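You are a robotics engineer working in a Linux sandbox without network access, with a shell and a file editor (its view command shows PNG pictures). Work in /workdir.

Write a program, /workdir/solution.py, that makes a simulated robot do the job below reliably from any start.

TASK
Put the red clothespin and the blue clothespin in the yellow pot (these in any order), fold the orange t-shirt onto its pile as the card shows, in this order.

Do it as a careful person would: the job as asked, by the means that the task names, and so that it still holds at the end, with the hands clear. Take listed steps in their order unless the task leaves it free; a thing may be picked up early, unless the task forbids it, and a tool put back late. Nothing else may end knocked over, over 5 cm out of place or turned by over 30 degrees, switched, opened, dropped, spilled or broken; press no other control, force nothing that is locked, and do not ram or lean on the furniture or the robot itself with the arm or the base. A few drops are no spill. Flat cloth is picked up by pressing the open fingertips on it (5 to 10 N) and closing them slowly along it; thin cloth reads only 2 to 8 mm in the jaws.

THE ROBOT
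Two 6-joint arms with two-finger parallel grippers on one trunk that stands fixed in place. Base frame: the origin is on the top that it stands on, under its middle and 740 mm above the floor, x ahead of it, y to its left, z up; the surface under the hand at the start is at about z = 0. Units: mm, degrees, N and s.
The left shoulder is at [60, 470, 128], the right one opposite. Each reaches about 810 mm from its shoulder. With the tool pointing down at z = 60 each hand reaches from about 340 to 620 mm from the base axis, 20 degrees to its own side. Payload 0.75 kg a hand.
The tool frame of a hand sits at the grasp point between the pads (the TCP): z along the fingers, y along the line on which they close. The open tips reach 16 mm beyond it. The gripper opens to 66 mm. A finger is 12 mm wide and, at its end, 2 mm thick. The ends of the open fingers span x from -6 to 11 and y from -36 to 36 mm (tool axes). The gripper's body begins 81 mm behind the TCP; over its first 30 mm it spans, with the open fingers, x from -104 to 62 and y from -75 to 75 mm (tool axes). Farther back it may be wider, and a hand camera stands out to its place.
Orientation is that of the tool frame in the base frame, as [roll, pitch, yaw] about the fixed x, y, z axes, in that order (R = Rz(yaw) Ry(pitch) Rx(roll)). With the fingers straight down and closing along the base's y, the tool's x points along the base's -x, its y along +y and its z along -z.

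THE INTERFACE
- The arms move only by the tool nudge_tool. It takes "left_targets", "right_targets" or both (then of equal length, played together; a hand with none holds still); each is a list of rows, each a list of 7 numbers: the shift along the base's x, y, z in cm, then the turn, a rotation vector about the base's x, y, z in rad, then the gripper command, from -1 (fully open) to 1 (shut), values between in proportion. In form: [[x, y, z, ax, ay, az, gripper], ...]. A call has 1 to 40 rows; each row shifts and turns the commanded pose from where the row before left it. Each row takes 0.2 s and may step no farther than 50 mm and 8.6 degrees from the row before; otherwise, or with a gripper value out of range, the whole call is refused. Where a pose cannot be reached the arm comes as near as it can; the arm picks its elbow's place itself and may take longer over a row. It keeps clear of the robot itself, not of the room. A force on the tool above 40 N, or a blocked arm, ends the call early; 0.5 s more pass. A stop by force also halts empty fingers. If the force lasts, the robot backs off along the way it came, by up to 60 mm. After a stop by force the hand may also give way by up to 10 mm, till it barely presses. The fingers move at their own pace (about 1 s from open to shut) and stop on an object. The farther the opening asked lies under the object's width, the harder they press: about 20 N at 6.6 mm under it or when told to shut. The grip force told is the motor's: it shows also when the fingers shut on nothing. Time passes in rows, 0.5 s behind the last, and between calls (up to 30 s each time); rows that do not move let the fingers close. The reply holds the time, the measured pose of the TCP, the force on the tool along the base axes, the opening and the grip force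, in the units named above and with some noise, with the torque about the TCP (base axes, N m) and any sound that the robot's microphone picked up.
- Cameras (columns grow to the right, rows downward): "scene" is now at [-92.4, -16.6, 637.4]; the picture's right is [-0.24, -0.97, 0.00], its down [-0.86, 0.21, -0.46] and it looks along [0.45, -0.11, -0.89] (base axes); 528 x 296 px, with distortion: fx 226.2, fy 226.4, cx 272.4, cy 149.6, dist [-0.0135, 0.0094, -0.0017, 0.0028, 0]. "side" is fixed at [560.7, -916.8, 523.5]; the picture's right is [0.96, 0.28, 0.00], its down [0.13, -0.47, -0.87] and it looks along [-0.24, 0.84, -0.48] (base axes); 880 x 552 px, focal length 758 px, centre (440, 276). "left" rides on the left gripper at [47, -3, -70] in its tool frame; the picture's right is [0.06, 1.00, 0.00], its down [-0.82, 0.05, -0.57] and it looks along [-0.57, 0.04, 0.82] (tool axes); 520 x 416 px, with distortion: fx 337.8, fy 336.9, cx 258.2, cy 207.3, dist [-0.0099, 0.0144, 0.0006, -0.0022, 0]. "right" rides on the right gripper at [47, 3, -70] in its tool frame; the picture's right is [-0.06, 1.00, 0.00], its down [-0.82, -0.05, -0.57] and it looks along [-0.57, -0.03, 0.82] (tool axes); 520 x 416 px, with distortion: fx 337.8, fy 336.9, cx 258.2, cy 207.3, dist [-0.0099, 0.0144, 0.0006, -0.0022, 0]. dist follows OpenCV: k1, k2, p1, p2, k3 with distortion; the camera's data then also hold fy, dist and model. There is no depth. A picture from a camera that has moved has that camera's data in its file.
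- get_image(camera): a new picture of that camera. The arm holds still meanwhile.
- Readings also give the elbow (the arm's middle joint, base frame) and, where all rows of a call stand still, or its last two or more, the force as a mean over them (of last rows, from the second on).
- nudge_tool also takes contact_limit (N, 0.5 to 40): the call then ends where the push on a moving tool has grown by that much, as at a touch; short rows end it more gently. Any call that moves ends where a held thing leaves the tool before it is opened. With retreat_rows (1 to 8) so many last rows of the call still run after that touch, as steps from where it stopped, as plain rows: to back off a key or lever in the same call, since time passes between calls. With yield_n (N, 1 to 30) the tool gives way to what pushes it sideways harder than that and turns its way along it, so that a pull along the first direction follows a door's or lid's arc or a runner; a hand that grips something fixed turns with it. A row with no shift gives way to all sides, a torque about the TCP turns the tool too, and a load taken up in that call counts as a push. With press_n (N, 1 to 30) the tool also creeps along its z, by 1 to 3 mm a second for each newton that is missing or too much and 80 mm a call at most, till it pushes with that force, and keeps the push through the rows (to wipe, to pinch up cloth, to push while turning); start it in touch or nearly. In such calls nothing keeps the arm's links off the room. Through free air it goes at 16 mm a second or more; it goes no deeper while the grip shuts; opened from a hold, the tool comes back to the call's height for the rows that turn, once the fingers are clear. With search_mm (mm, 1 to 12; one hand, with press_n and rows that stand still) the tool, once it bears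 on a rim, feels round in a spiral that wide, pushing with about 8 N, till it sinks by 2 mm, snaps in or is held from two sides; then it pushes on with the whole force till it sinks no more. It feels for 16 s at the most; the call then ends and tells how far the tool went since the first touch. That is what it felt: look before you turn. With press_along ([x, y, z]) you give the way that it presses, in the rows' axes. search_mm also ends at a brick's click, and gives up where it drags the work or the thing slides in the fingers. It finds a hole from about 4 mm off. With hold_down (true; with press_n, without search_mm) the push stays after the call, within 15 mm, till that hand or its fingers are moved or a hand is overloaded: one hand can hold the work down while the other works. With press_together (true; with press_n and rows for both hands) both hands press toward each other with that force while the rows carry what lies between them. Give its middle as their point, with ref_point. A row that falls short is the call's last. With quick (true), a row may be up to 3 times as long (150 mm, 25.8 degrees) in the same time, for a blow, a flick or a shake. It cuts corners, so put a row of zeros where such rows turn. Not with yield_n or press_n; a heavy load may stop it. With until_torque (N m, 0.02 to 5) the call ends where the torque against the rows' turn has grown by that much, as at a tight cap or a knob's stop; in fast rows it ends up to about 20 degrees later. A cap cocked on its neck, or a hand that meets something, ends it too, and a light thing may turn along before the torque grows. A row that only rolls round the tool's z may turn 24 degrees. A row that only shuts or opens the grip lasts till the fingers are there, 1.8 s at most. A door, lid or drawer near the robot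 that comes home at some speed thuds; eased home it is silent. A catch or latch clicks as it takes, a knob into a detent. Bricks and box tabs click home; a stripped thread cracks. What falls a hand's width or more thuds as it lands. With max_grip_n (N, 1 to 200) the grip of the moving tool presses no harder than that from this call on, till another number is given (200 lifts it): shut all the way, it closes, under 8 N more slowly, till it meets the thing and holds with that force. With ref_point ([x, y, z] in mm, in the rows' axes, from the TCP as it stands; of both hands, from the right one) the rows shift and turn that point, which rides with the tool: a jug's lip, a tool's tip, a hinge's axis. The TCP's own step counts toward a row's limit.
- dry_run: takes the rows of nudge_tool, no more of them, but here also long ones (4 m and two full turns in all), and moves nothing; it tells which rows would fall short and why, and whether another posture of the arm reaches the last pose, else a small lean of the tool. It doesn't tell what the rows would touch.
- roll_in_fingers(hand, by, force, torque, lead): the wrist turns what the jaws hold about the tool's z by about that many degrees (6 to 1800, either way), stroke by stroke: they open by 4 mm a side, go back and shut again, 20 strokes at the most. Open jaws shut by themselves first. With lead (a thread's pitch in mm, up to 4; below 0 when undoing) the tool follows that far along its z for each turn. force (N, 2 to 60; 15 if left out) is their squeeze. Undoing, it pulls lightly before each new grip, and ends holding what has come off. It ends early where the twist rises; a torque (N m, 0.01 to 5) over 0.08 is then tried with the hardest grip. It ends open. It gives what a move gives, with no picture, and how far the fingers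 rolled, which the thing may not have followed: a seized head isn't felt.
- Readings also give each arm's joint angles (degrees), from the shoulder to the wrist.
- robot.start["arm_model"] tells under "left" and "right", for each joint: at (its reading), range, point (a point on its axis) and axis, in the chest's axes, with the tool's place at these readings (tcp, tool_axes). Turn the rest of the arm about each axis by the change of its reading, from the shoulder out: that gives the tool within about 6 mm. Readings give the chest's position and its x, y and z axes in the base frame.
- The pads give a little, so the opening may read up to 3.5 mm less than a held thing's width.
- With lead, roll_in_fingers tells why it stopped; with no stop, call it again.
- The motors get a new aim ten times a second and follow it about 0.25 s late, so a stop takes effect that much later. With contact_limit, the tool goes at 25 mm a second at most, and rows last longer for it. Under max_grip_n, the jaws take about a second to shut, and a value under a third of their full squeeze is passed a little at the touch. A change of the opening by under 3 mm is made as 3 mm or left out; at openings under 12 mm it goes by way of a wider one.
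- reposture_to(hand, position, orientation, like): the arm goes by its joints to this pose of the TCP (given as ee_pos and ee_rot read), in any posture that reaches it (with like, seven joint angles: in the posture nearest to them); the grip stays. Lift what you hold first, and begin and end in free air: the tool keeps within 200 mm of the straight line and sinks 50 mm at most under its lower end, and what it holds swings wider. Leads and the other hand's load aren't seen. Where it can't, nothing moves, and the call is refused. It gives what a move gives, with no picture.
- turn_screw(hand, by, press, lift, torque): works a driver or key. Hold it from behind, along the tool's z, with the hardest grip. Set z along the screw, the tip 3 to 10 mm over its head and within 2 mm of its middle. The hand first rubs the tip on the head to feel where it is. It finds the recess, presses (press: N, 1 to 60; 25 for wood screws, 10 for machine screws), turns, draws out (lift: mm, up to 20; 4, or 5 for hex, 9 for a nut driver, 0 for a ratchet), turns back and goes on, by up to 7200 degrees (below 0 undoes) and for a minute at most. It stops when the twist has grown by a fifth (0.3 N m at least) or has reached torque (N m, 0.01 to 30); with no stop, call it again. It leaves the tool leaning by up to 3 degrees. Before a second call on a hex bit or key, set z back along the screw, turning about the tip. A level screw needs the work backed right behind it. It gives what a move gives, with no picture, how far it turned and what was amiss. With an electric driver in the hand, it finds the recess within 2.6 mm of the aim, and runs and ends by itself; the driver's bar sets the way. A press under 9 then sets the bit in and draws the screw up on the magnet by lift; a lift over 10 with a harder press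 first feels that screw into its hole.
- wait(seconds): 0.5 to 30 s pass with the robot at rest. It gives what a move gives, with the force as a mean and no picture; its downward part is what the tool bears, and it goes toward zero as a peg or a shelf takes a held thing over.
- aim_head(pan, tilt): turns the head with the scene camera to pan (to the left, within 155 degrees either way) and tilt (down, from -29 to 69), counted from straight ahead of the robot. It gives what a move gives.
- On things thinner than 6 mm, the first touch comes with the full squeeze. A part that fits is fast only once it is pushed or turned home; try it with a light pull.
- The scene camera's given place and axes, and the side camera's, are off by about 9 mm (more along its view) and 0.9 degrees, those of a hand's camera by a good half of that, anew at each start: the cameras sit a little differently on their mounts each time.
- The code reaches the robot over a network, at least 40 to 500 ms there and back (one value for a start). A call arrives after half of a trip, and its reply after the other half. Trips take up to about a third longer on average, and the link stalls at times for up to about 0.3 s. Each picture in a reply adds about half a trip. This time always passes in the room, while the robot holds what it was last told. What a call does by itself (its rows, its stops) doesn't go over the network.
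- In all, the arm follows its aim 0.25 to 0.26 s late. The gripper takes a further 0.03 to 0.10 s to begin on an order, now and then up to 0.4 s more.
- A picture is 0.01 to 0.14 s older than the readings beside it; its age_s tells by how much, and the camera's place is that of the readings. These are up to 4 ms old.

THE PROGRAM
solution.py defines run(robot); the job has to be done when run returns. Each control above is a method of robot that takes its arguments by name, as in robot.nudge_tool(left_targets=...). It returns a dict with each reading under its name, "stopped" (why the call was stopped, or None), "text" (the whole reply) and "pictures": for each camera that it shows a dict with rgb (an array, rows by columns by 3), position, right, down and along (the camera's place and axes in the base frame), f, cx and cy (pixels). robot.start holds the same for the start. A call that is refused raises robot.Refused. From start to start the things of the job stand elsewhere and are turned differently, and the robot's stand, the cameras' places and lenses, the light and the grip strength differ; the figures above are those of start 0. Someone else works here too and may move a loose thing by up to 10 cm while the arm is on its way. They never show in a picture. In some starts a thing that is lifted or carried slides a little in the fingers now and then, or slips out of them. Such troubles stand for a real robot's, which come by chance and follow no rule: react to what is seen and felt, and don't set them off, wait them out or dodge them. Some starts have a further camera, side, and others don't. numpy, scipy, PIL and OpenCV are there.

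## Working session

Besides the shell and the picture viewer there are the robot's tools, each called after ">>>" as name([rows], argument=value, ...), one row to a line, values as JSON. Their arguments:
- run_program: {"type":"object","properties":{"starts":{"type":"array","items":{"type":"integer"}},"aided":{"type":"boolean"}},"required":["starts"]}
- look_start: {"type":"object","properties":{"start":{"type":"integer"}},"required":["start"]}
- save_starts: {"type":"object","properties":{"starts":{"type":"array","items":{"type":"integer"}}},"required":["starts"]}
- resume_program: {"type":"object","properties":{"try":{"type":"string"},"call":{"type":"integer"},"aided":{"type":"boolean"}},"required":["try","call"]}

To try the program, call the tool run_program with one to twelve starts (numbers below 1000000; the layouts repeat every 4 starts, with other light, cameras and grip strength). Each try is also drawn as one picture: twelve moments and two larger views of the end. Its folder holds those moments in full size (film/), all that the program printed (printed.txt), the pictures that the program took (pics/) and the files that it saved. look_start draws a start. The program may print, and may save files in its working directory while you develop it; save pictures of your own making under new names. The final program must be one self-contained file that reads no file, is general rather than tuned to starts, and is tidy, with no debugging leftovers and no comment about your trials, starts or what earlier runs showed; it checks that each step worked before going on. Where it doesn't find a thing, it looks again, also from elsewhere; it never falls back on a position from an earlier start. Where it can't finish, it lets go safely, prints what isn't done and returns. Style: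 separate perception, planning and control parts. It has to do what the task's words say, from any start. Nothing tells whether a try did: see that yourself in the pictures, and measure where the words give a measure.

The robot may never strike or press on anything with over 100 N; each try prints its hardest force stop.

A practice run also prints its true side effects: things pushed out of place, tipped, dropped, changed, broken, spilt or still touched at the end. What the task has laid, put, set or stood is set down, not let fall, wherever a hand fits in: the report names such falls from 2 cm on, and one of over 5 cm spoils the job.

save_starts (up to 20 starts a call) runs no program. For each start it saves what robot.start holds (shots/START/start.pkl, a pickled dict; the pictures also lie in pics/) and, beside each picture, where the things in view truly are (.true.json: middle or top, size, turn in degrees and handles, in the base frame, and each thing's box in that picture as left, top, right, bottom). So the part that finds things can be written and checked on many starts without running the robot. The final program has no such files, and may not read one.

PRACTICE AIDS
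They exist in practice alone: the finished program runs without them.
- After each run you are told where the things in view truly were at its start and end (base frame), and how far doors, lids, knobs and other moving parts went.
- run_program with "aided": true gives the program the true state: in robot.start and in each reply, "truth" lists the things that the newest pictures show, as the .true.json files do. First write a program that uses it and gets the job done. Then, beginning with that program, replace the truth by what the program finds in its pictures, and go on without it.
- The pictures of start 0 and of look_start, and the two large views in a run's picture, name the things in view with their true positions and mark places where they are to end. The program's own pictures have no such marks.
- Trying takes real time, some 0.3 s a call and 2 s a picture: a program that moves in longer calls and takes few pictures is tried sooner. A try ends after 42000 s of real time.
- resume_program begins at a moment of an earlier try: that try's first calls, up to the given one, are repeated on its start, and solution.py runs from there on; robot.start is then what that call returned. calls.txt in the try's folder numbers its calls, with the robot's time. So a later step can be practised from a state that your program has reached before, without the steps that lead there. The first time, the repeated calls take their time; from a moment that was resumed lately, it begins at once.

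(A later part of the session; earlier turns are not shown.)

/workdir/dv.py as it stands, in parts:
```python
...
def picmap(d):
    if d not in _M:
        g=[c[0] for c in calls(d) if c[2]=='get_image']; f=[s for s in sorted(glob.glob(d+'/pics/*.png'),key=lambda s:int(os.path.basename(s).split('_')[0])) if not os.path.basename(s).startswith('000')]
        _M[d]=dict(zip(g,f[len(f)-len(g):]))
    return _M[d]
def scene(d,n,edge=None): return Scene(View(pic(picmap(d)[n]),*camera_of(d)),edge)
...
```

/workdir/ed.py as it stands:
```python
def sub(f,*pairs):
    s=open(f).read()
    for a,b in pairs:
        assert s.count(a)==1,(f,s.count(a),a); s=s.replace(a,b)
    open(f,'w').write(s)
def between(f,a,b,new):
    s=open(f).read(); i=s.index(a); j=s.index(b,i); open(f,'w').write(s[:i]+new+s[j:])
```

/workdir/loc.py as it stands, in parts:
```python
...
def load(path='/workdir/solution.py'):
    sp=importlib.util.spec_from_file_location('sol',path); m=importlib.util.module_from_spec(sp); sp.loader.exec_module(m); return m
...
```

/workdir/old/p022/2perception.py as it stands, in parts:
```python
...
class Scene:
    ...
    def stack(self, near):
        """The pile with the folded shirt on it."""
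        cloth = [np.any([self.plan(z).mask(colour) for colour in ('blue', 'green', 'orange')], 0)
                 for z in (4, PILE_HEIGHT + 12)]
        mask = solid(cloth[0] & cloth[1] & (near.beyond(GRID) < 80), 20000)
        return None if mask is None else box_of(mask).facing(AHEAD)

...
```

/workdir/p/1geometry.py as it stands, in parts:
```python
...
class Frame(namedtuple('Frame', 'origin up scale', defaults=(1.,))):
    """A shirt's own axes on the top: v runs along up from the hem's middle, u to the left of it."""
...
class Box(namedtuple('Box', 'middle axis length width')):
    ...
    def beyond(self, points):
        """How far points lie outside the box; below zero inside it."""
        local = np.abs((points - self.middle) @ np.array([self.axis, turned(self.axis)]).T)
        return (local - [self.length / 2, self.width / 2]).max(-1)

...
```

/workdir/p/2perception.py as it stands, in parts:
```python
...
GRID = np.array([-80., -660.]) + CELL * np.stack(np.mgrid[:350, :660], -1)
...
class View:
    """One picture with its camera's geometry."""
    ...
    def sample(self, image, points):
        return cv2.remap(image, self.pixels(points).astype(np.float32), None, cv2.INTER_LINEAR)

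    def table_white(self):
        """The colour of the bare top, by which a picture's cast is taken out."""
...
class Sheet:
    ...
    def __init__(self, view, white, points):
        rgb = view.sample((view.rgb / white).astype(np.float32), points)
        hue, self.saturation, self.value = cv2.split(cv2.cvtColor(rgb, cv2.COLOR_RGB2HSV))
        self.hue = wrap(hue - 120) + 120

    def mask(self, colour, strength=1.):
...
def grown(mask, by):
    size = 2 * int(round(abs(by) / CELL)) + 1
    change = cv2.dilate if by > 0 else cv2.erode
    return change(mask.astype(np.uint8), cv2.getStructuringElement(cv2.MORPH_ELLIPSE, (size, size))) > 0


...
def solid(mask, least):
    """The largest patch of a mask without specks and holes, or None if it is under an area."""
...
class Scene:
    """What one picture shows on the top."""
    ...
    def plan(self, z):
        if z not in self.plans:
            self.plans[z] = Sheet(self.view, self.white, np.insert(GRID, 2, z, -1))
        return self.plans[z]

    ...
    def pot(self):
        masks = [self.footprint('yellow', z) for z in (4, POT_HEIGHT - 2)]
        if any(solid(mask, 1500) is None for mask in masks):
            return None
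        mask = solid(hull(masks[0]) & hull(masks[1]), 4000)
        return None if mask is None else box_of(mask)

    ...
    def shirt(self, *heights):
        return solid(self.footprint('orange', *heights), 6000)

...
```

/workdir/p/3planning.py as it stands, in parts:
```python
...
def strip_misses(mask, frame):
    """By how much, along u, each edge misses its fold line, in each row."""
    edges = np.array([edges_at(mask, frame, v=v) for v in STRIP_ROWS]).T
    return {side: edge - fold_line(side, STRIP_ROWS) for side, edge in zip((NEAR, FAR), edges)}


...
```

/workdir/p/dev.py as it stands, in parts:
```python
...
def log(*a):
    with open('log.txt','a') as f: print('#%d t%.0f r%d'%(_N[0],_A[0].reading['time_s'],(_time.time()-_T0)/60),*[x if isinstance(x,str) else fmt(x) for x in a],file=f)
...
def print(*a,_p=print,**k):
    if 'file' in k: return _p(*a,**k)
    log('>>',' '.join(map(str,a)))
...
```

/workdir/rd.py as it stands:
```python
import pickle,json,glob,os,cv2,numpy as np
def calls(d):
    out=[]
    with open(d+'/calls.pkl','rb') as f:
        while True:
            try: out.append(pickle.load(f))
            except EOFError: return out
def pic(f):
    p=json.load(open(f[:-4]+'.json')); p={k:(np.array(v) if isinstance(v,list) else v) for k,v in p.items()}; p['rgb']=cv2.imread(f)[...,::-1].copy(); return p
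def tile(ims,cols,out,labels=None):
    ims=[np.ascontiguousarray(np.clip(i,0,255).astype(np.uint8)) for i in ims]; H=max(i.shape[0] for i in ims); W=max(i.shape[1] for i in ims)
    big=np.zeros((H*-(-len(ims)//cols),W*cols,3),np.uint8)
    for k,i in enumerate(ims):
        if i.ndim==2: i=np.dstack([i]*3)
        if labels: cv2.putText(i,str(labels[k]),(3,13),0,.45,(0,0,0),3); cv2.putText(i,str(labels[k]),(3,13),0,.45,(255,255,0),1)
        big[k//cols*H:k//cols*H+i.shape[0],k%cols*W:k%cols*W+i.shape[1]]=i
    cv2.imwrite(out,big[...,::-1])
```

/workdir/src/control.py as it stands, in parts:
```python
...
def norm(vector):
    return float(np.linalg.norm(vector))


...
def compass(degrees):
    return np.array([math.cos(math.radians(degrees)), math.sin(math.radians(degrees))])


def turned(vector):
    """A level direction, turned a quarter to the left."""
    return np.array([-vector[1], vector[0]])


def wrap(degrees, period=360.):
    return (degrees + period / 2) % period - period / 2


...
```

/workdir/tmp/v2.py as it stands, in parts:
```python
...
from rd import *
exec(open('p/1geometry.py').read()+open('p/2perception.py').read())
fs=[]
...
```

View /workdir/tmp/a.png

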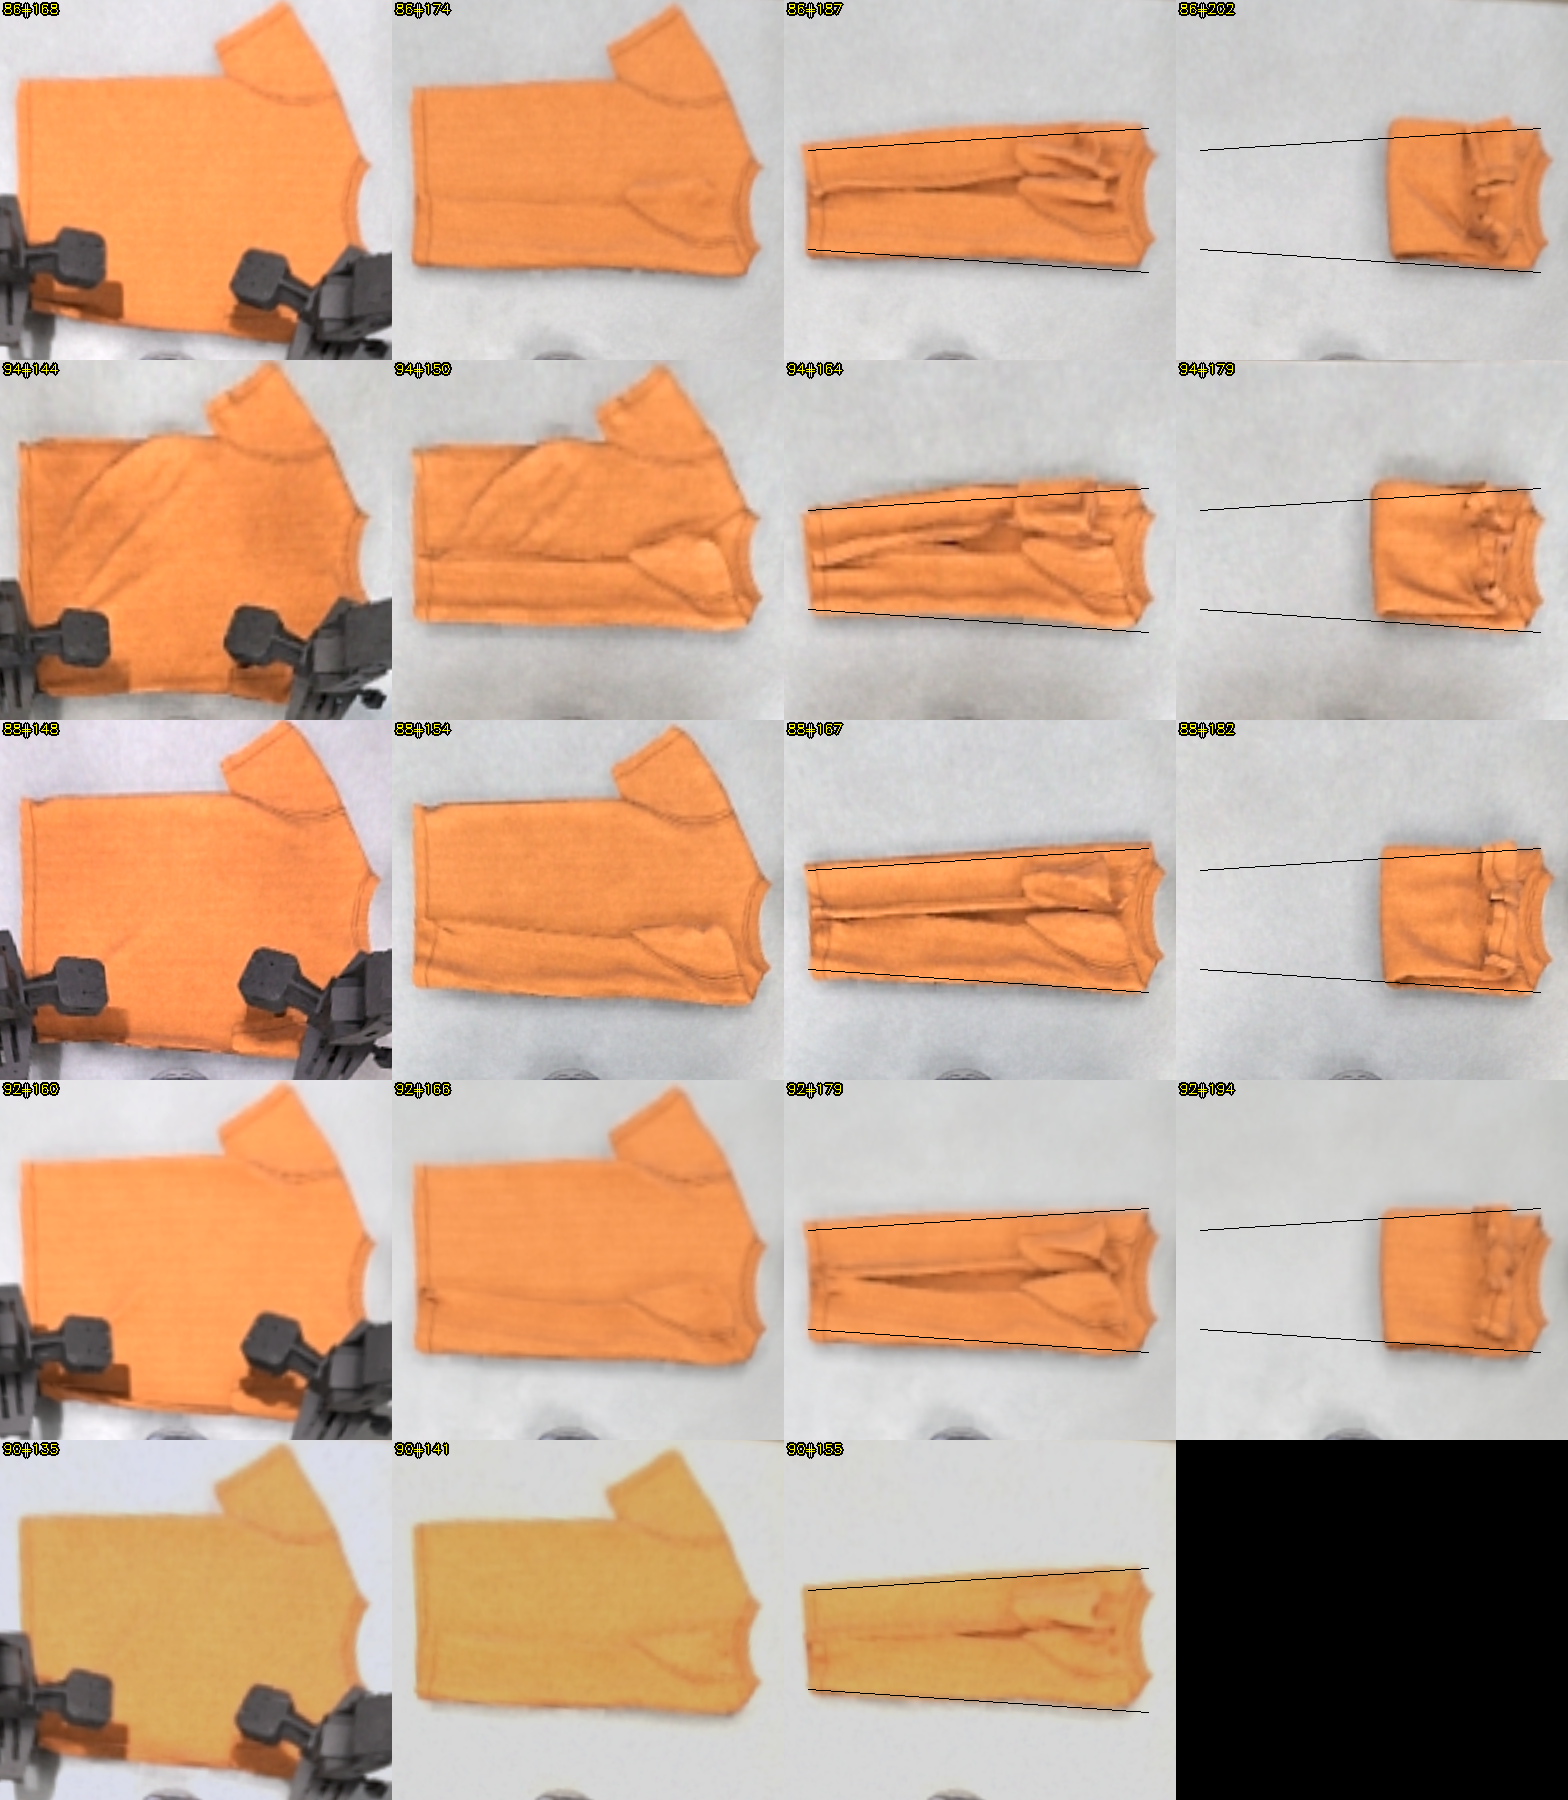

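```bash
cd /workdir; cat > tmp/s6.py <<'E'
from dv import *
d='runs/034_start90'; ims=[]
for n in (3,60,135,141,155):
    q=max(c for c in picmap(d) if c<=n and 'scene' in picmap(d)[c]); s=scene(d,q); p=s.plan(4)
    big=solid((p.hue>5)&(p.hue<75)&(p.saturation>.36)&s.top,6000); pot=s.pot()
    print(q,s.white,np.percentile(p.hue[big],(1,10,50,90,99)).round(), 'pot',np.percentile(p.hue[pot.beyond(GRID)<-3],(1,10,25,50,90,99)).round(), s.view.sample(s.view.rgb,np.insert(GRID,2,4,-1))[big].mean(0))
    m=s.shirt(2,12); ims+= [s.view.rgb, np.repeat((m[300:4:-1,594:66:-1]*255).astype(np.uint8)[...,None],3,2)]
tile(ims,4,'tmp/a.png',['']*len(ims))
for d in sorted(glob.glob('runs/034_start*')):
    pm=picmap(d); o=[]
    for q in [c for c in pm if 'scene' in pm[c]][8::6]:
        s=scene(d,q); p=s.plan(4); big=solid((p.hue>5)&(p.hue<75)&(p.saturation>.36)&s.top&(GRID[...,1]>-230),6000); pot=s.pot()
        if big is None or pot is None: continue
        w=(pot.beyond(GRID)<-3)&(p.hue>25)&(p.hue<75)
        o.append([*np.percentile(p.hue[big&(p.saturation>.36)&(p.hue<75)],(50,97)),*np.percentile(p.hue[w],(10,50,90)),*s.white])
    print(d,np.max(o,0).round(),np.min(o,0).round())
E
./py tmp/s6.py; grep -E "strip" runs/034_start90/log.txt | cut -c1-150
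```

```text
3 [255. 255. 255.] [22. 23. 29. 36. 40.] pot [42. 46. 52. 58. 60. 60.] [248.00599022 170.9299511   99.34315403]
59 [255. 255. 254.] [21. 23. 28. 36. 39.] pot [ 11.  26.  42.  46.  57. 223.] [248.0920666  171.05668462  99.37732615]
135 [250. 248. 233.] [20. 25. 35. 37. 38.] pot [  9.  19.  37.  44. 219. 229.] [244.21862028 182.99973644 100.55310667]
141 [255. 255. 254.] [27. 32. 36. 37. 38.] pot [ 10.  26.  42.  45.  57. 223.] [252.92800669 192.13102478 106.43195986]
155 [255. 255. 254.] [24. 28. 33. 37. 38.] pot [ 11.  26.  42.  45.  57. 224.] [251.55580825 183.69118439 102.48536717]
runs/034_start84 [ 25.  27.  44.  45.  48. 225. 222. 210.] [ 24.  26.  36.  43.  47. 223. 219. 206.]
runs/034_start85 [ 25.  26.  43.  45.  46. 220. 213. 210.] [ 22.  23.  36.  43.  45. 211. 204. 200.]
runs/034_start86 [ 25.  26.  43.  45.  47. 213. 209. 198.] [ 22.  25.  34.  43.  45. 191. 188. 176.]
runs/034_start87 [ 24.  28.  43.  44.  47. 195. 188. 180.] [ 22.  24.  38.  43.  45. 180. 173. 165.]
runs/034_start88 [ 25.  28.  44.  45.  49. 191. 198. 192.] [ 23.  26.  36.  44.  49. 185. 192. 187.]
runs/034_start89 [ 25.  27.  44.  46.  49. 205. 208. 205.] [ 24.  26.  38.  44.  48. 201. 204. 199.]
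runs/034_start90 [ 36.  38.  45.  53.  60. 255. 255. 254.] [ 28.  37.  38.  45.  52. 255. 255. 254.]
runs/034_start91 [ 24.  26.  44.  45.  46. 198. 202. 191.] [ 23.  25.  36.  43.  45. 190. 194. 183.]
runs/034_start92 [ 25.  27.  44.  45.  46. 202. 209. 208.] [ 22.  24.  36.  43.  44. 194. 199. 196.]
runs/034_start93 [ 25.  28.  43.  45.  46. 229. 226. 225.] [ 22.  23.  35.  43.  45. 222. 217. 214.]
runs/034_start94 [ 25.  27.  44.  46.  54. 209. 215. 204.] [ 23.  25.  33.  44.  46. 191. 196. 186.]
runs/034_start95 [ 24.  26.  43.  45.  46. 173. 179. 172.] [ 23.  25.  37.  43.  46. 169. 175. 168.]
#142 t213 r92 strip [[1,1,3,8,9],[90,85,82,128,155]] [219,207] -85 T[[235,193],[368,219],[491,-107],[228,-169],[265,-213]] open 0.73 top 29
#156 t239 r104 strip [[0,1,4,9,8],[-20,4,6,5,3]] [229,208] -85 T[[238,197],[227,206],[318,-152],[239,-169],[275,-214]] open 0.46 top 32
```

View /workdir/tmp/a.png

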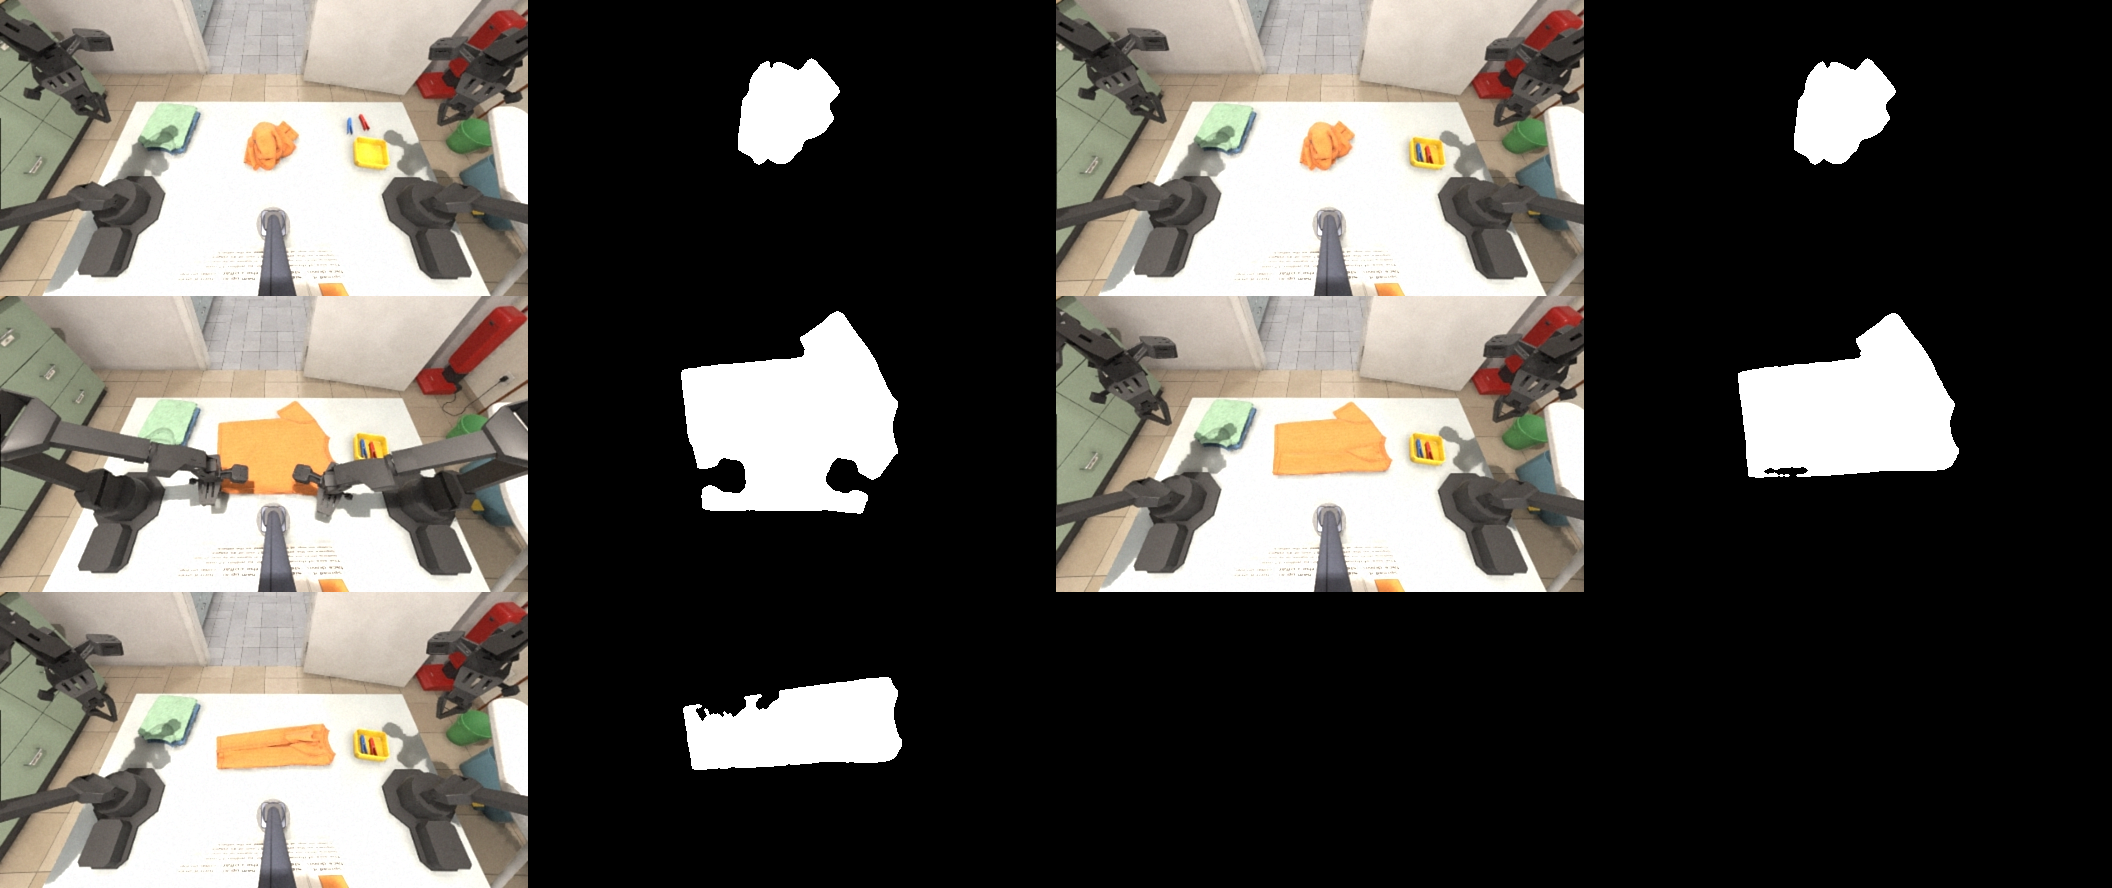

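```bash
cd /workdir; cat > tmp/s7.py <<'E'
from dv import *
for d in sorted(glob.glob('runs/034_start*')):
    pm=picmap(d); qs=[c for c in pm if 'scene' in pm[c]]
    s=scene(d,qs[7]); pot=s.pot(); rgb=s.view.sample((s.view.rgb/s.white).astype(np.float32),np.insert(GRID,2,20,-1)); p=s.plan(20)
    big=grown(solid((p.hue>5)&(p.hue<75)&(p.saturation>.36)&s.top&(GRID[...,1]>-200),6000),-6); w=(pot.beyond(GRID)<-8)
    f=lambda m:np.percentile(rgb[m][:,2]/rgb[m][:,1],(2,10,50,90,98)).round(2)
    print(d[-2:],s.white,'shirt',np.median(rgb[big],0).round(2),f(big),'pot',np.median(rgb[w],0).round(2),f(w))
d='runs/034_start90'
for q in (141,155):
    s=scene(d,q); rgb=s.view.sample((s.view.rgb/s.white).astype(np.float32),np.insert(GRID,2,4,-1)); p=s.plan(4)
    big=grown(solid((p.hue>5)&(p.hue<75)&(p.saturation>.36)&s.top&(GRID[...,1]>-230),6000),-2); print(np.percentile(rgb[big][:,2]/rgb[big][:,1],(0,2,10,50,90,98)).round(2),np.percentile(rgb[big&(p.hue>35)][:,0]*255,(0,2,10,50)),np.percentile(p.saturation[big],(1,50)))
# how bright do pictures get
W=[]
for d in glob.glob('shots/*'):
    st=pickle.load(open(d+'/start.pkl','rb')); W.append(View(st['pictures']['scene']).table_white().max())
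print(np.sort(W).round())
E
./py tmp/s7.py
```

```text
84 [223. 220. 206.] shirt [1.03 0.64 0.38] [0.36 0.53 0.6  0.68 0.73] pot [1.08 0.91 0.34] [0.16 0.23 0.37 0.45 0.47]
85 [218. 211. 208.] shirt [1.05 0.63 0.36] [0.47 0.54 0.57 0.62 0.67] pot [1.11 0.9  0.27] [0.17 0.21 0.3  0.34 0.37]
86 [211. 207. 196.] shirt [1.03 0.61 0.35] [0.5  0.53 0.57 0.63 0.67] pot [1.12 0.91 0.27] [0.17 0.22 0.3  0.34 0.37]
87 [193. 186. 177.] shirt [1.07 0.63 0.36] [0.52 0.53 0.58 0.63 0.67] pot [1.14 0.9  0.24] [0.16 0.2  0.26 0.32 0.37]
88 [189. 196. 191.] shirt [1.05 0.64 0.39] [0.44 0.53 0.59 0.66 0.72] pot [1.15 0.93 0.26] [0.16 0.22 0.29 0.36 0.43]
89 [204. 206. 202.] shirt [1.06 0.66 0.39] [0.49 0.55 0.59 0.63 0.68] pot [1.09 0.89 0.26] [0.15 0.22 0.3  0.36 0.39]
90 [255. 255. 254.] shirt [0.99 0.67 0.38] [0.51 0.53 0.55 0.61 0.64] pot [1.   0.99 0.29] [0.21 0.25 0.3  0.35 0.38]
91 [194. 198. 187.] shirt [1.03 0.62 0.35] [0.51 0.54 0.58 0.63 0.67] pot [1.08 0.87 0.25] [0.16 0.22 0.29 0.33 0.38]
92 [199. 207. 205.] shirt [1.04 0.64 0.38] [0.41 0.54 0.59 0.67 0.71] pot [1.12 0.92 0.3 ] [0.18 0.23 0.32 0.36 0.38]
93 [227. 224. 222.] shirt [1.04 0.63 0.36] [0.48 0.54 0.57 0.62 0.68] pot [1.09 0.89 0.28] [0.17 0.21 0.32 0.36 0.39]
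94 [208. 213. 203.] shirt [1.08 0.67 0.4 ] [0.51 0.54 0.6  0.64 0.69] pot [1.18 0.97 0.28] [0.15 0.19 0.29 0.42 0.54]
95 [170. 175. 168.] shirt [1.06 0.63 0.37] [0.52 0.54 0.57 0.63 0.66] pot [1.12 0.89 0.25] [0.16 0.22 0.27 0.32 0.37]
[0.5  0.52 0.53 0.54 0.57 0.67] [238.625      250.         252.49220276 254.5625    ] [0.45574797 0.58313853]
[0.39 0.51 0.52 0.54 0.59 0.68] [243.34765625 247.85591583 252.25       254.61229706] [0.46254843 0.5986183 ]
[169. 179. 182. 192. 193. 193. 194. 194. 196. 197. 198. 199. 202. 203.
 203. 203. 206. 209. 210. 210. 211. 212. 215. 215. 217. 218. 220. 221.
 222. 223. 224. 224. 226. 228. 228. 229. 234. 237. 239. 245.]
```

```bash
cd /workdir; python3 - <<'E'
from ed import *
sub('p/2perception.py',("""        self.hue = wrap(hue - 120) + 120
""","""        # Glare cuts off red and so turns orange toward yellow, but it leaves orange its greater share of blue.
        glaring = (rgb[..., 0] * white[0] > 240) & (rgb[..., 2] > .47 * rgb[..., 1]) & (hue > 30) & (hue < 50)
        self.hue = np.where(glaring, 30., wrap(hue - 120) + 120)
"""))
E
cat > tmp/s8.py <<'E'
from dv import *
import dv
old={}; exec(''.join(open(f'/workdir/old/p030/{n}.py').read() for n in ('1geometry','2perception')),old)
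for d in sorted(glob.glob('runs/034_start*')):
    pm=picmap(d); o=[]
    for q in [c for c in pm if c<62 and 'side' not in pm[c]]:
        P=pic(pm[q]); a=Scene(View(P),480.); b=old['Scene'](old['View'](P),480.)
        pa,pb=a.pot(),b.pot()
        if (pa is None)!=(pb is None): o.append('%d:%s'%(q,'LOST' if pa is None else 'new'))
        elif pa is not None: o.append('%s%.0f/%.0f'%(pm[q].split('_')[-1][0],norm(pa.middle-pb.middle),pa.length+pa.width-pb.length-pb.width))
    print(d[-2:],*o)
d='runs/034_start90'; s=scene(d,155); fr=Frame(np.array([229.,208]),compass(-85)); print({k:v.round() for k,v in strip_misses(s.shirt(2,12),fr).items()})
E
./py tmp/s8.py
cat > tmp/s9.py <<'E'
from dv import *
run=sys.argv[1]; ims=[];lab=[]
for st in sys.argv[2:]:
    d=f'runs/{run}_start{st}'; L=open(d+'/log.txt').read().splitlines(); pm=picmap(d)
    ns=sorted({int(l.split()[0][1:]) for l in L if ' draw left' in l})[:4]+[int(l.split()[0][1:]) for l in L if ' on pile ' in l][:1]
    for n in ns:
        q=max(c for c in pm if c<=n and 'scene' in pm[c]); s=scene(d,q); k=1.
        G=np.stack(np.mgrid[460:60:-k,300:-40:-k],-1).astype(float); im=s.view.sample(s.view.rgb,np.insert(G,2,50,-1))
        ims.append(np.clip(im/s.white*215,0,255).astype(np.uint8)); lab.append(f'{st}#{q}')
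tile(ims,5,'tmp/a.png',lab)
E
./py tmp/s9.py 034 86 94 88 92; for s in 86 87 88 89 91 92 93 94 95; do echo $s $(ls runs/034_start$s/pics | grep -c side.png); done
```

```text
84 s0/0 s0/0 s0/0 s1/-2 s0/-0 s0/-1 s0/0 s0/0 r0/0 s0/0 r0/0 s0/-0 r5/-10 s0/-0 r0/-0 s0/-0 s0/0
85 s0/0 s0/-0 s0/-0 s23/-45 s0/-0 s0/0 s0/-0 s0/-0 r0/-0 s0/0 r0/-0 s0/0 r0/0 s0/0 r0/-1 s0/0 s0/0
86 s0/0 s0/0 s0/-0 s1/-3 s0/-1 s0/0 s0/0 s0/0 r0/-0 s0/0 r0/-0 s0/0 r0/-0 s0/0 r0/-0 s0/0 s0/0
87 s0/-0 s0/-0 s0/-0 s32/-88 s0/0 s0/0 s0/-0 s0/0 r0/0 s0/-0 r0/-0 s0/-0 r0/-1 s0/0 r0/0 s0/-1 s0/0
88 s0/0 s0/0 s0/0 s1/-2 s0/-1 s0/0 s0/0 s0/0 r0/0 s0/0 r0/0 s0/0 r1/-1 s0/0 r0/0 s0/0 s0/0
89 s0/0 s0/0 s0/0 s0/0 s0/0 s0/0 s0/0 s0/0 r0/0 s0/0 r0/0 s0/0 r0/0 s0/0 r0/-1 s0/0 s0/0
90 s0/-1 s0/-1 s0/-0 s1/-3 s0/0 s0/1 s0/-1 s0/-1 r0/0 s0/-1 r0/0 s0/-1 r1/-1 s0/-2 r0/0 s0/-1 s0/-1
91 s0/0 s0/0 s0/0 s0/0 s0/0 s0/0 s0/0 s0/0 r0/0 s0/0 r0/0 s0/0 r0/-0 s0/0 r0/0 s0/0 s0/0
92 s0/0 s0/0 s0/-0 s0/-0 s0/-0 s0/0 s0/0 s0/0 r0/0 s0/0 r0/-0 s0/0 r0/0 s0/0 r1/-1 s0/0 s0/0
93 s0/-0 s0/-0 s0/0 s0/-0 s0/-0 s0/0 s0/-0 s0/-0 r0/0 s0/0 r0/0 s0/0 r0/0 s0/0 r0/0 s0/-0 s0/0
94 s0/-0 s0/-1 s0/-1 s5/6 s0/0 s0/-0 s0/0 s0/-0 r0/0 s0/-0 r0/0 s0/-0 r0/-0 s0/-1 r0/-0 s0/0 s0/0
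95 s0/0 s0/0 s0/-0 s7/-126 s0/0 s0/0 s0/0 s0/0 r0/0 s0/0 r0/-0 s0/0 r1/2 s0/0 r0/-1 s0/0 s0/0
{-1: array([-1., -1.,  0., -0., -0.,  1.,  3.,  3.,  4.,  5.,  7.,  8.,  8.,
        6.,  5.]), 1: array([4., 3., 4., 3., 4., 3., 4., 4., 4., 4., 4., 4., 3., 2., 1.])}
86 39
87 25
88 37
89 27
91 23
92 25
93 25
94 33
95 27
```

View /workdir/tmp/a.png

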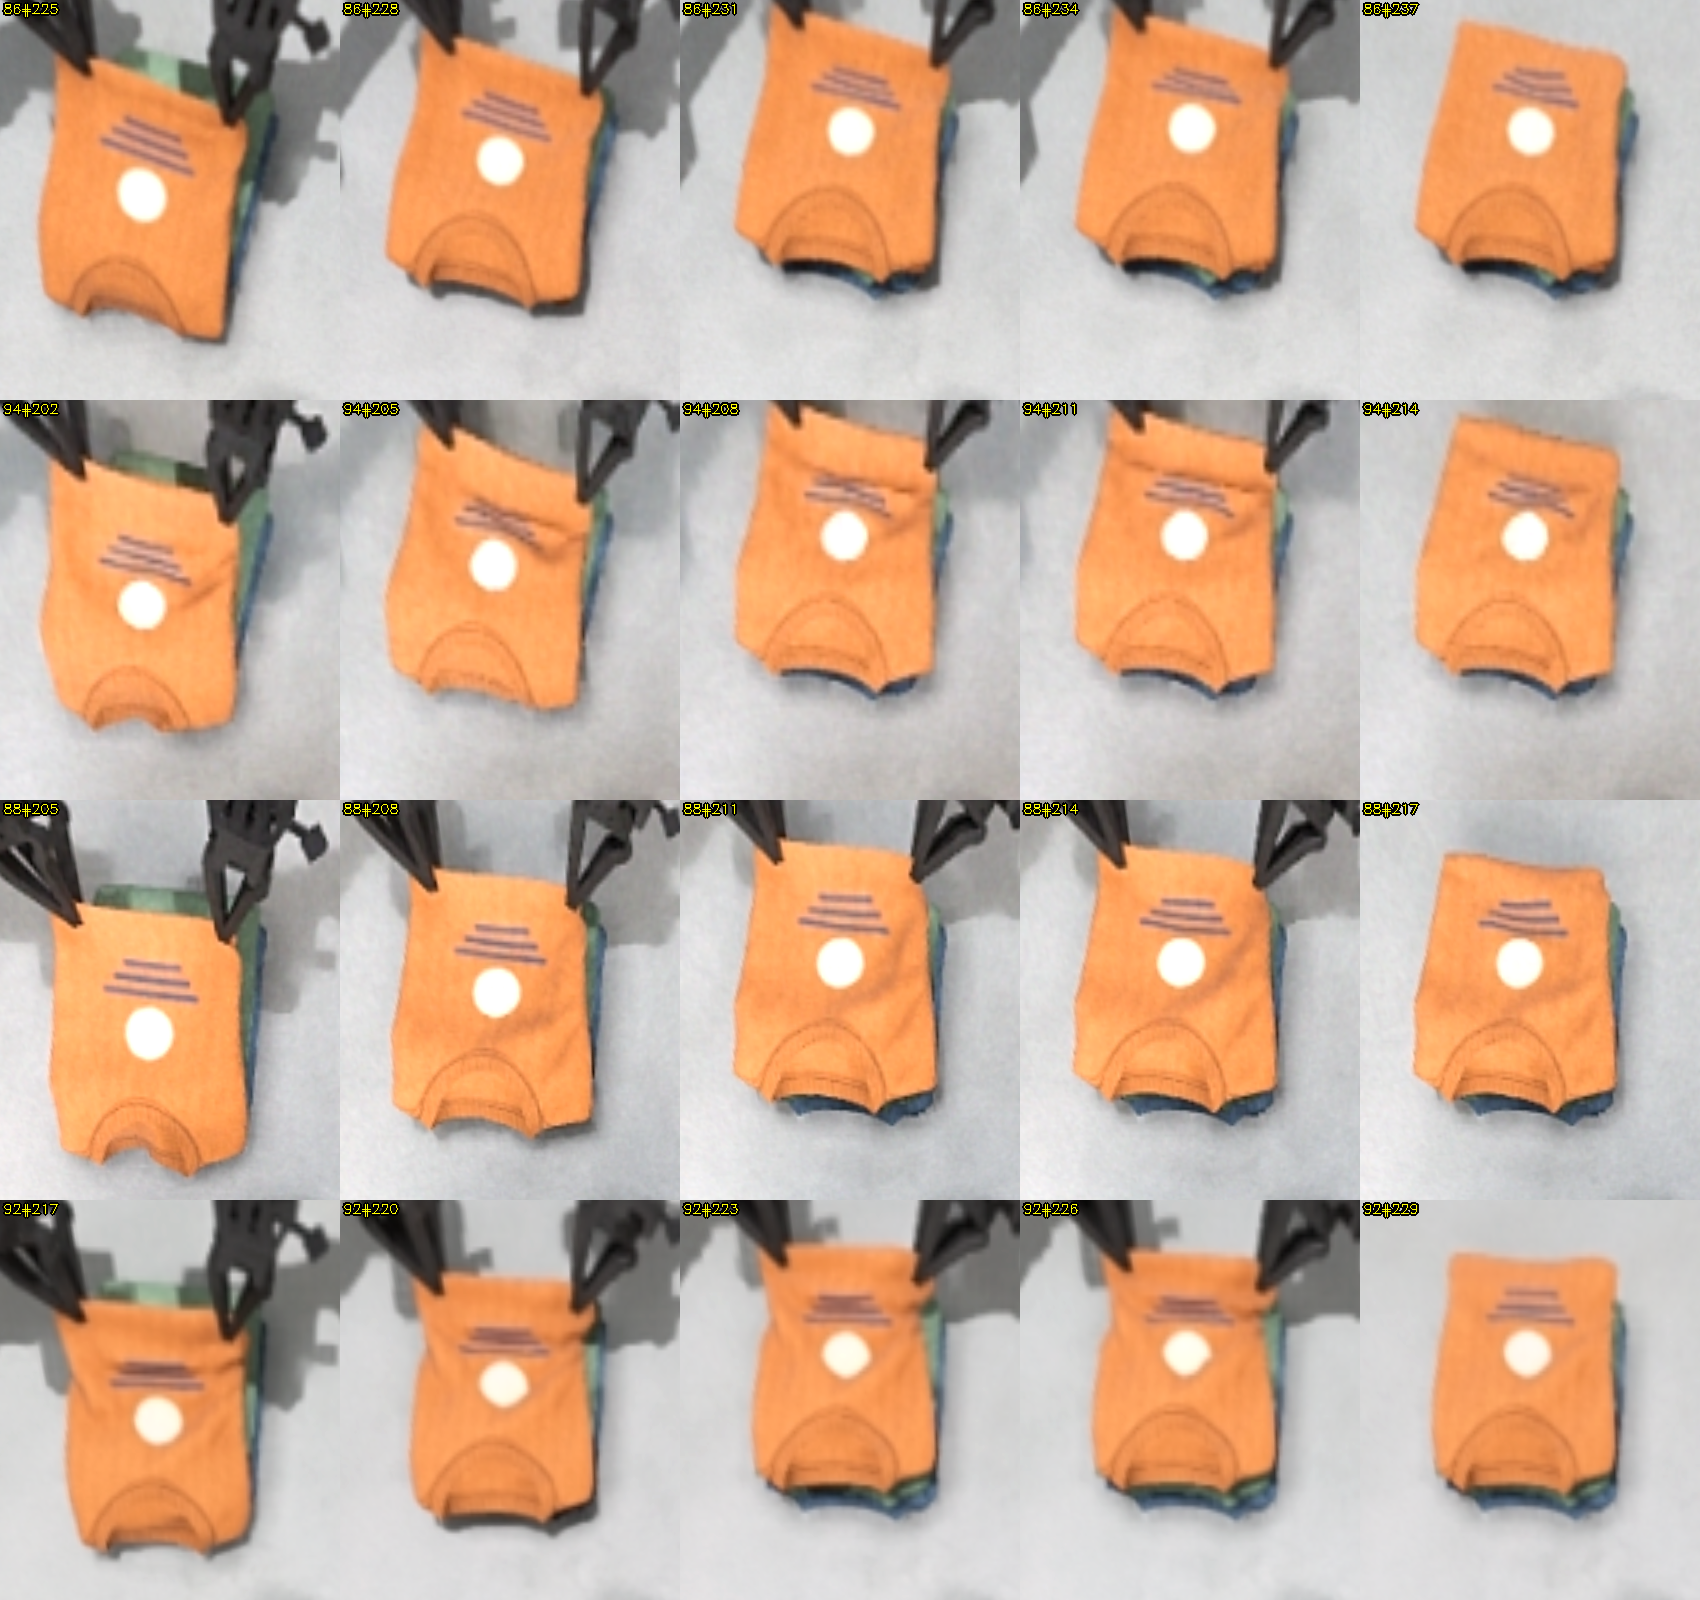

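```bash
cd /workdir; grep -n "HALF = \|SPARE = \|HEM_FROM, " old/p029/3planning.py old/p028/3planning.py; cat > tmp/t1.py <<'E'
from dv import *
rows=[]
for d in sorted(glob.glob('runs/029_start*')+glob.glob('runs/030_start*')+glob.glob('runs/034_start*'),key=lambda s:(int(s.split('start')[1])%4,int(s.split('start')[1]))):
    s=int(d.split('start')[1]); C=calls(d); dr={'left':[],'right':[]}
    for l in open(d+'/log.txt'):
        w=l.split(); n=int(w[0][1:]); t=' '.join(w[3:])
        if t.startswith('flat'): hold=eval(t.split()[3][:-1])
        if t.startswith('strip'): S=np.array(eval(t.split()[1]))
        if t.startswith('packet'): P=[int(x) for x in re.search(r'\) \((\d+) (\d+) (\d+)\)',t).groups()]; dr={'left':[],'right':[]}
        if t.startswith('draw'): dr[w[4]].append(eval(w[5])[0])
        if t.startswith('on pile'):
            T={}
            for c in C:
                if c[0]<=n:
                    for q in c[4].get('truth') or []: T[q['name']]=q
            g=T['folded green t-shirt']; o=T['orange t-shirt']; ax=compass(g['yaw']-90); mid=np.array(g['centre'][:2]); B=np.array([ax,turned(ax)])
            loc=lambda p:(np.array(p)[...,:2]-mid)@B.T
            K=loc(o['corners']); K=np.array([K[np.argmax(K@v)] for v in ((1,1),(-1,1),(-1,-1),(1,-1))]); N=loc(o['neck'])
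            ph=float(re.findall(r'box\(\S+ (-?\d+)',t)[1])
            print(s%4,s,'hold',hold[0],'N',S[0,[0,2,4]],'F',S[1,[0,2,4]],'skew',P[0]-P[2],'len',425-P[1],'diff',sum(dr['right'][:3])-sum(dr['left'][:3]),t.split(' box')[0][8:],
              '| endW %.0f shW %.0f endC %.0f shC %.0f neck %.0f,%.0f end %.0f endskew %.0f'%(K[0,1]-K[3,1],K[1,1]-K[2,1],(K[0,1]+K[3,1])/2,(K[1,1]+K[2,1])/2,*N,(K[0,0]+K[3,0])/2,K[3,0]-K[0,0]),'pile err %.0f'%(ph-g['yaw']+90),'top',o['top_z'])
E
./py tmp/t1.py
```

```text
old/p029/3planning.py:278:CHEST_HALF = 88.        # half the folded shirt's width
old/p029/3planning.py:279:HEM_HALF = 58.          # the hem ends beneath and spreads on the way, so it is made narrower
old/p029/3planning.py:280:SPARE = {NEAR: 11., FAR: 3.}        # by how much a fold comes to lie within the line aimed at
old/p029/3planning.py:281:HEM_FROM, HEM_TO = 22., 330.        # the v at which the hem is taken and laid down
old/p029/3planning.py:349:CARRY_HALF = 62.    # half the distance between the hands on the folded end
old/p028/3planning.py:278:CHEST_HALF = 88.        # half the folded shirt's width
old/p028/3planning.py:279:HEM_HALF = 58.          # the hem ends beneath and spreads on the way, so it is made narrower
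old/p028/3planning.py:280:SPARE = {NEAR: 11., FAR: 3.}        # by how much a fold comes to lie within the line aimed at
old/p028/3planning.py:281:HEM_FROM, HEM_TO = 22., 330.        # the v at which the hem is taken and laid down
old/p028/3planning.py:349:CARRY_HALF = 62.    # half the distance between the hands on the folded end
0 60 hold -162 N [-8 -4 -2] F [ 4  0 -1] skew 2 len 211 diff 4 (12 18 7) | endW 147 shW 154 endC 8 shC -5 neck -113,8 end 105 endskew 6 pile err 2 top 81.0
0 64 hold -163 N [-7 -2 -1] F [ 2 -1 -2] skew 10 len 207 diff -3 (11 15 11) | endW 155 shW 189 endC 2 shC -10 neck -110,2 end 104 endskew 6 pile err 2 top 77.0
0 68 hold -176 N [0 1 2] F [9 8 0] skew 6 len 215 diff -8 (13 18 7) | endW 150 shW 173 endC 9 shC 0 neck -111,14 end 107 endskew 9 pile err 1 top 78.0
0 72 hold -159 N [-4 -2 -3] F [6 3 1] skew 1 len 205 diff 10 (5 15 12) | endW 154 shW 168 endC 6 shC -8 neck -111,3 end 104 endskew 2 pile err 2 top 82.0
0 80 hold -169 N [4 0 4] F [ 6  7 -1] skew 3 len 197 diff 7 (4 14 7) | endW 155 shW 177 endC 6 shC -20 neck -108,-4 end 99 endskew 7 pile err 1 top 79.0
0 88 hold -159 N [-3 -2  0] F [4 5 3] skew 3 len 206 diff 5 (14 10 15) | endW 148 shW 190 endC 11 shC -3 neck -104,10 end 110 endskew 4 pile err 1 top 77.0
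0 92 hold -163 N [-8 -5 -2] F [ 8  6 -2] skew 5 len 205 diff -7 (6 9 4) | endW 163 shW 166 endC 3 shC -9 neck -97,5 end 110 endskew 4 pile err 1 top 78.0
1 69 hold -159 N [-7 -5 -2] F [ 3  4 -2] skew -1 len 207 diff -10 (9 13 8) | endW 155 shW 185 endC -0 shC 10 neck -105,17 end 105 endskew -2 pile err 2 top 79.0
1 77 hold -156 N [-9 -3 -1] F [6 6 2] skew 4 len 204 diff -18 (14 16 7) | endW 155 shW 168 endC 9 shC -8 neck -107,7 end 104 endskew 4 pile err 2 top 88.0
1 81 hold -151 N [-5 -4 -2] F [ 3  1 -3] skew -1 len 200 diff -12 (11 13 6) | endW 147 shW 174 endC 1 shC 9 neck -90,20 end 112 endskew -9 pile err 1 top 78.0
1 89 hold -159 N [-1  3  1] F [4 6 3] skew -1 len 202 diff -15 (7 4 8) | endW 153 shW 176 endC 0 shC 1 neck -96,11 end 109 endskew -10 pile err 1 top 83.0
1 93 hold -163 N [-7 -3 -6] F [ 9  6 -2] skew -2 len 207 diff -6 (13 11 11) | endW 159 shW 178 endC -1 shC -1 neck -104,24 end 111 endskew -13 pile err 1 top 81.0
2 62 hold -178 N [-6 -1  4] F [4 4 0] skew 10 len 214 diff 31 (16 23 12) | endW 146 shW 191 endC -6 shC -6 neck -119,7 end 95 endskew 4 pile err -4 top 79.0
2 66 hold -189 N [3 6 8] F [ 9 10  8] skew 3 len 217 diff 37 (13 15 12) | endW 155 shW 183 endC 3 shC -0 neck -118,9 end 97 endskew 5 pile err -3 top 78.0
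2 70 hold -170 N [0 1 4] F [11 11  2] skew 2 len 212 diff 32 (21 24 13) | endW 151 shW 199 endC -5 shC -1 neck -114,18 end 98 endskew -7 pile err -6 top 77.0
2 74 hold -201 N [-3  7 11] F [ 9 11 10] skew 5 len 201 diff 8 (26 29 16) | endW 154 shW 160 endC 15 shC -33 neck -73,-59 end 100 endskew 19 pile err 2 top 89.0
2 78 hold -180 N [5 5 7] F [ 9 13 10] skew 4 len 201 diff 18 (15 15 9) | endW 156 shW 180 endC 13 shC -17 neck -104,-9 end 107 endskew 22 pile err 1 top 78.0
2 82 hold -176 N [-1  5  7] F [15 17 11] skew 6 len 211 diff 24 (30 24 16) | endW 156 shW 207 endC 16 shC -13 neck -110,-4 end 118 endskew 18 pile err 2 top 78.0
2 86 hold -181 N [-4  6  9] F [ 7 14  9] skew 6 len 200 diff 27 (19 21 12) | endW 164 shW 184 endC 14 shC -18 neck -100,-14 end 104 endskew 20 pile err 3 top 76.0
2 94 hold -183 N [-1  9  8] F [ 5 15 14] skew 9 len 213 diff 15 (22 24 14) | endW 156 shW 192 endC 11 shC -17 neck -109,-12 end 114 endskew 12 pile err 1 top 77.0
3 63 hold -159 N [-10  -8  -8] F [ 6  2 -3] skew -7 len 215 diff -7 (20 16 10) | endW 141 shW 178 endC 8 shC 10 neck -114,27 end 108 endskew -3 pile err 2 top 86.0
3 75 hold -165 N [-4  0  0] F [ 5 10  3] skew 2 len 201 diff -11 (10 11 16) | endW 152 shW 178 endC 15 shC -9 neck -103,10 end 103 endskew 11 pile err 2 top 80.0
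3 79 hold -168 N [-3  0  2] F [2 4 2] skew -2 len 209 diff -10 (15 11 17) | endW 148 shW 182 endC 11 shC 0 neck -105,7 end 105 endskew 2 pile err 2 top 87.0
3 83 hold -171 N [-10  -1  -1] F [ 6 11  4] skew 1 len 201 diff -1 (12 12 10) | endW 159 shW 170 endC 10 shC -6 neck -107,7 end 99 endskew -5 pile err 2 top 84.0
3 87 hold -157 N [-5 -4  0] F [ 5 10  4] skew 3 len 204 diff -9 (10 11 8) | endW 163 shW 170 endC 6 shC 4 neck -105,21 end 104 endskew -6 pile err 2 top 86.0
3 91 hold -173 N [-2  0  3] F [12 11  3] skew 3 len 203 diff -6 (7 12 13) | endW 152 shW 166 endC 10 shC -7 neck -108,8 end 101 endskew 9 pile err 2 top 84.0
3 95 hold -163 N [-19 -13  -4] F [4 5 2] skew -1 len 204 diff -4 (8 12 11) | endW 156 shW 172 endC 10 shC -16 neck -103,1 end 102 endskew 7 pile err 1 top 79.0
```

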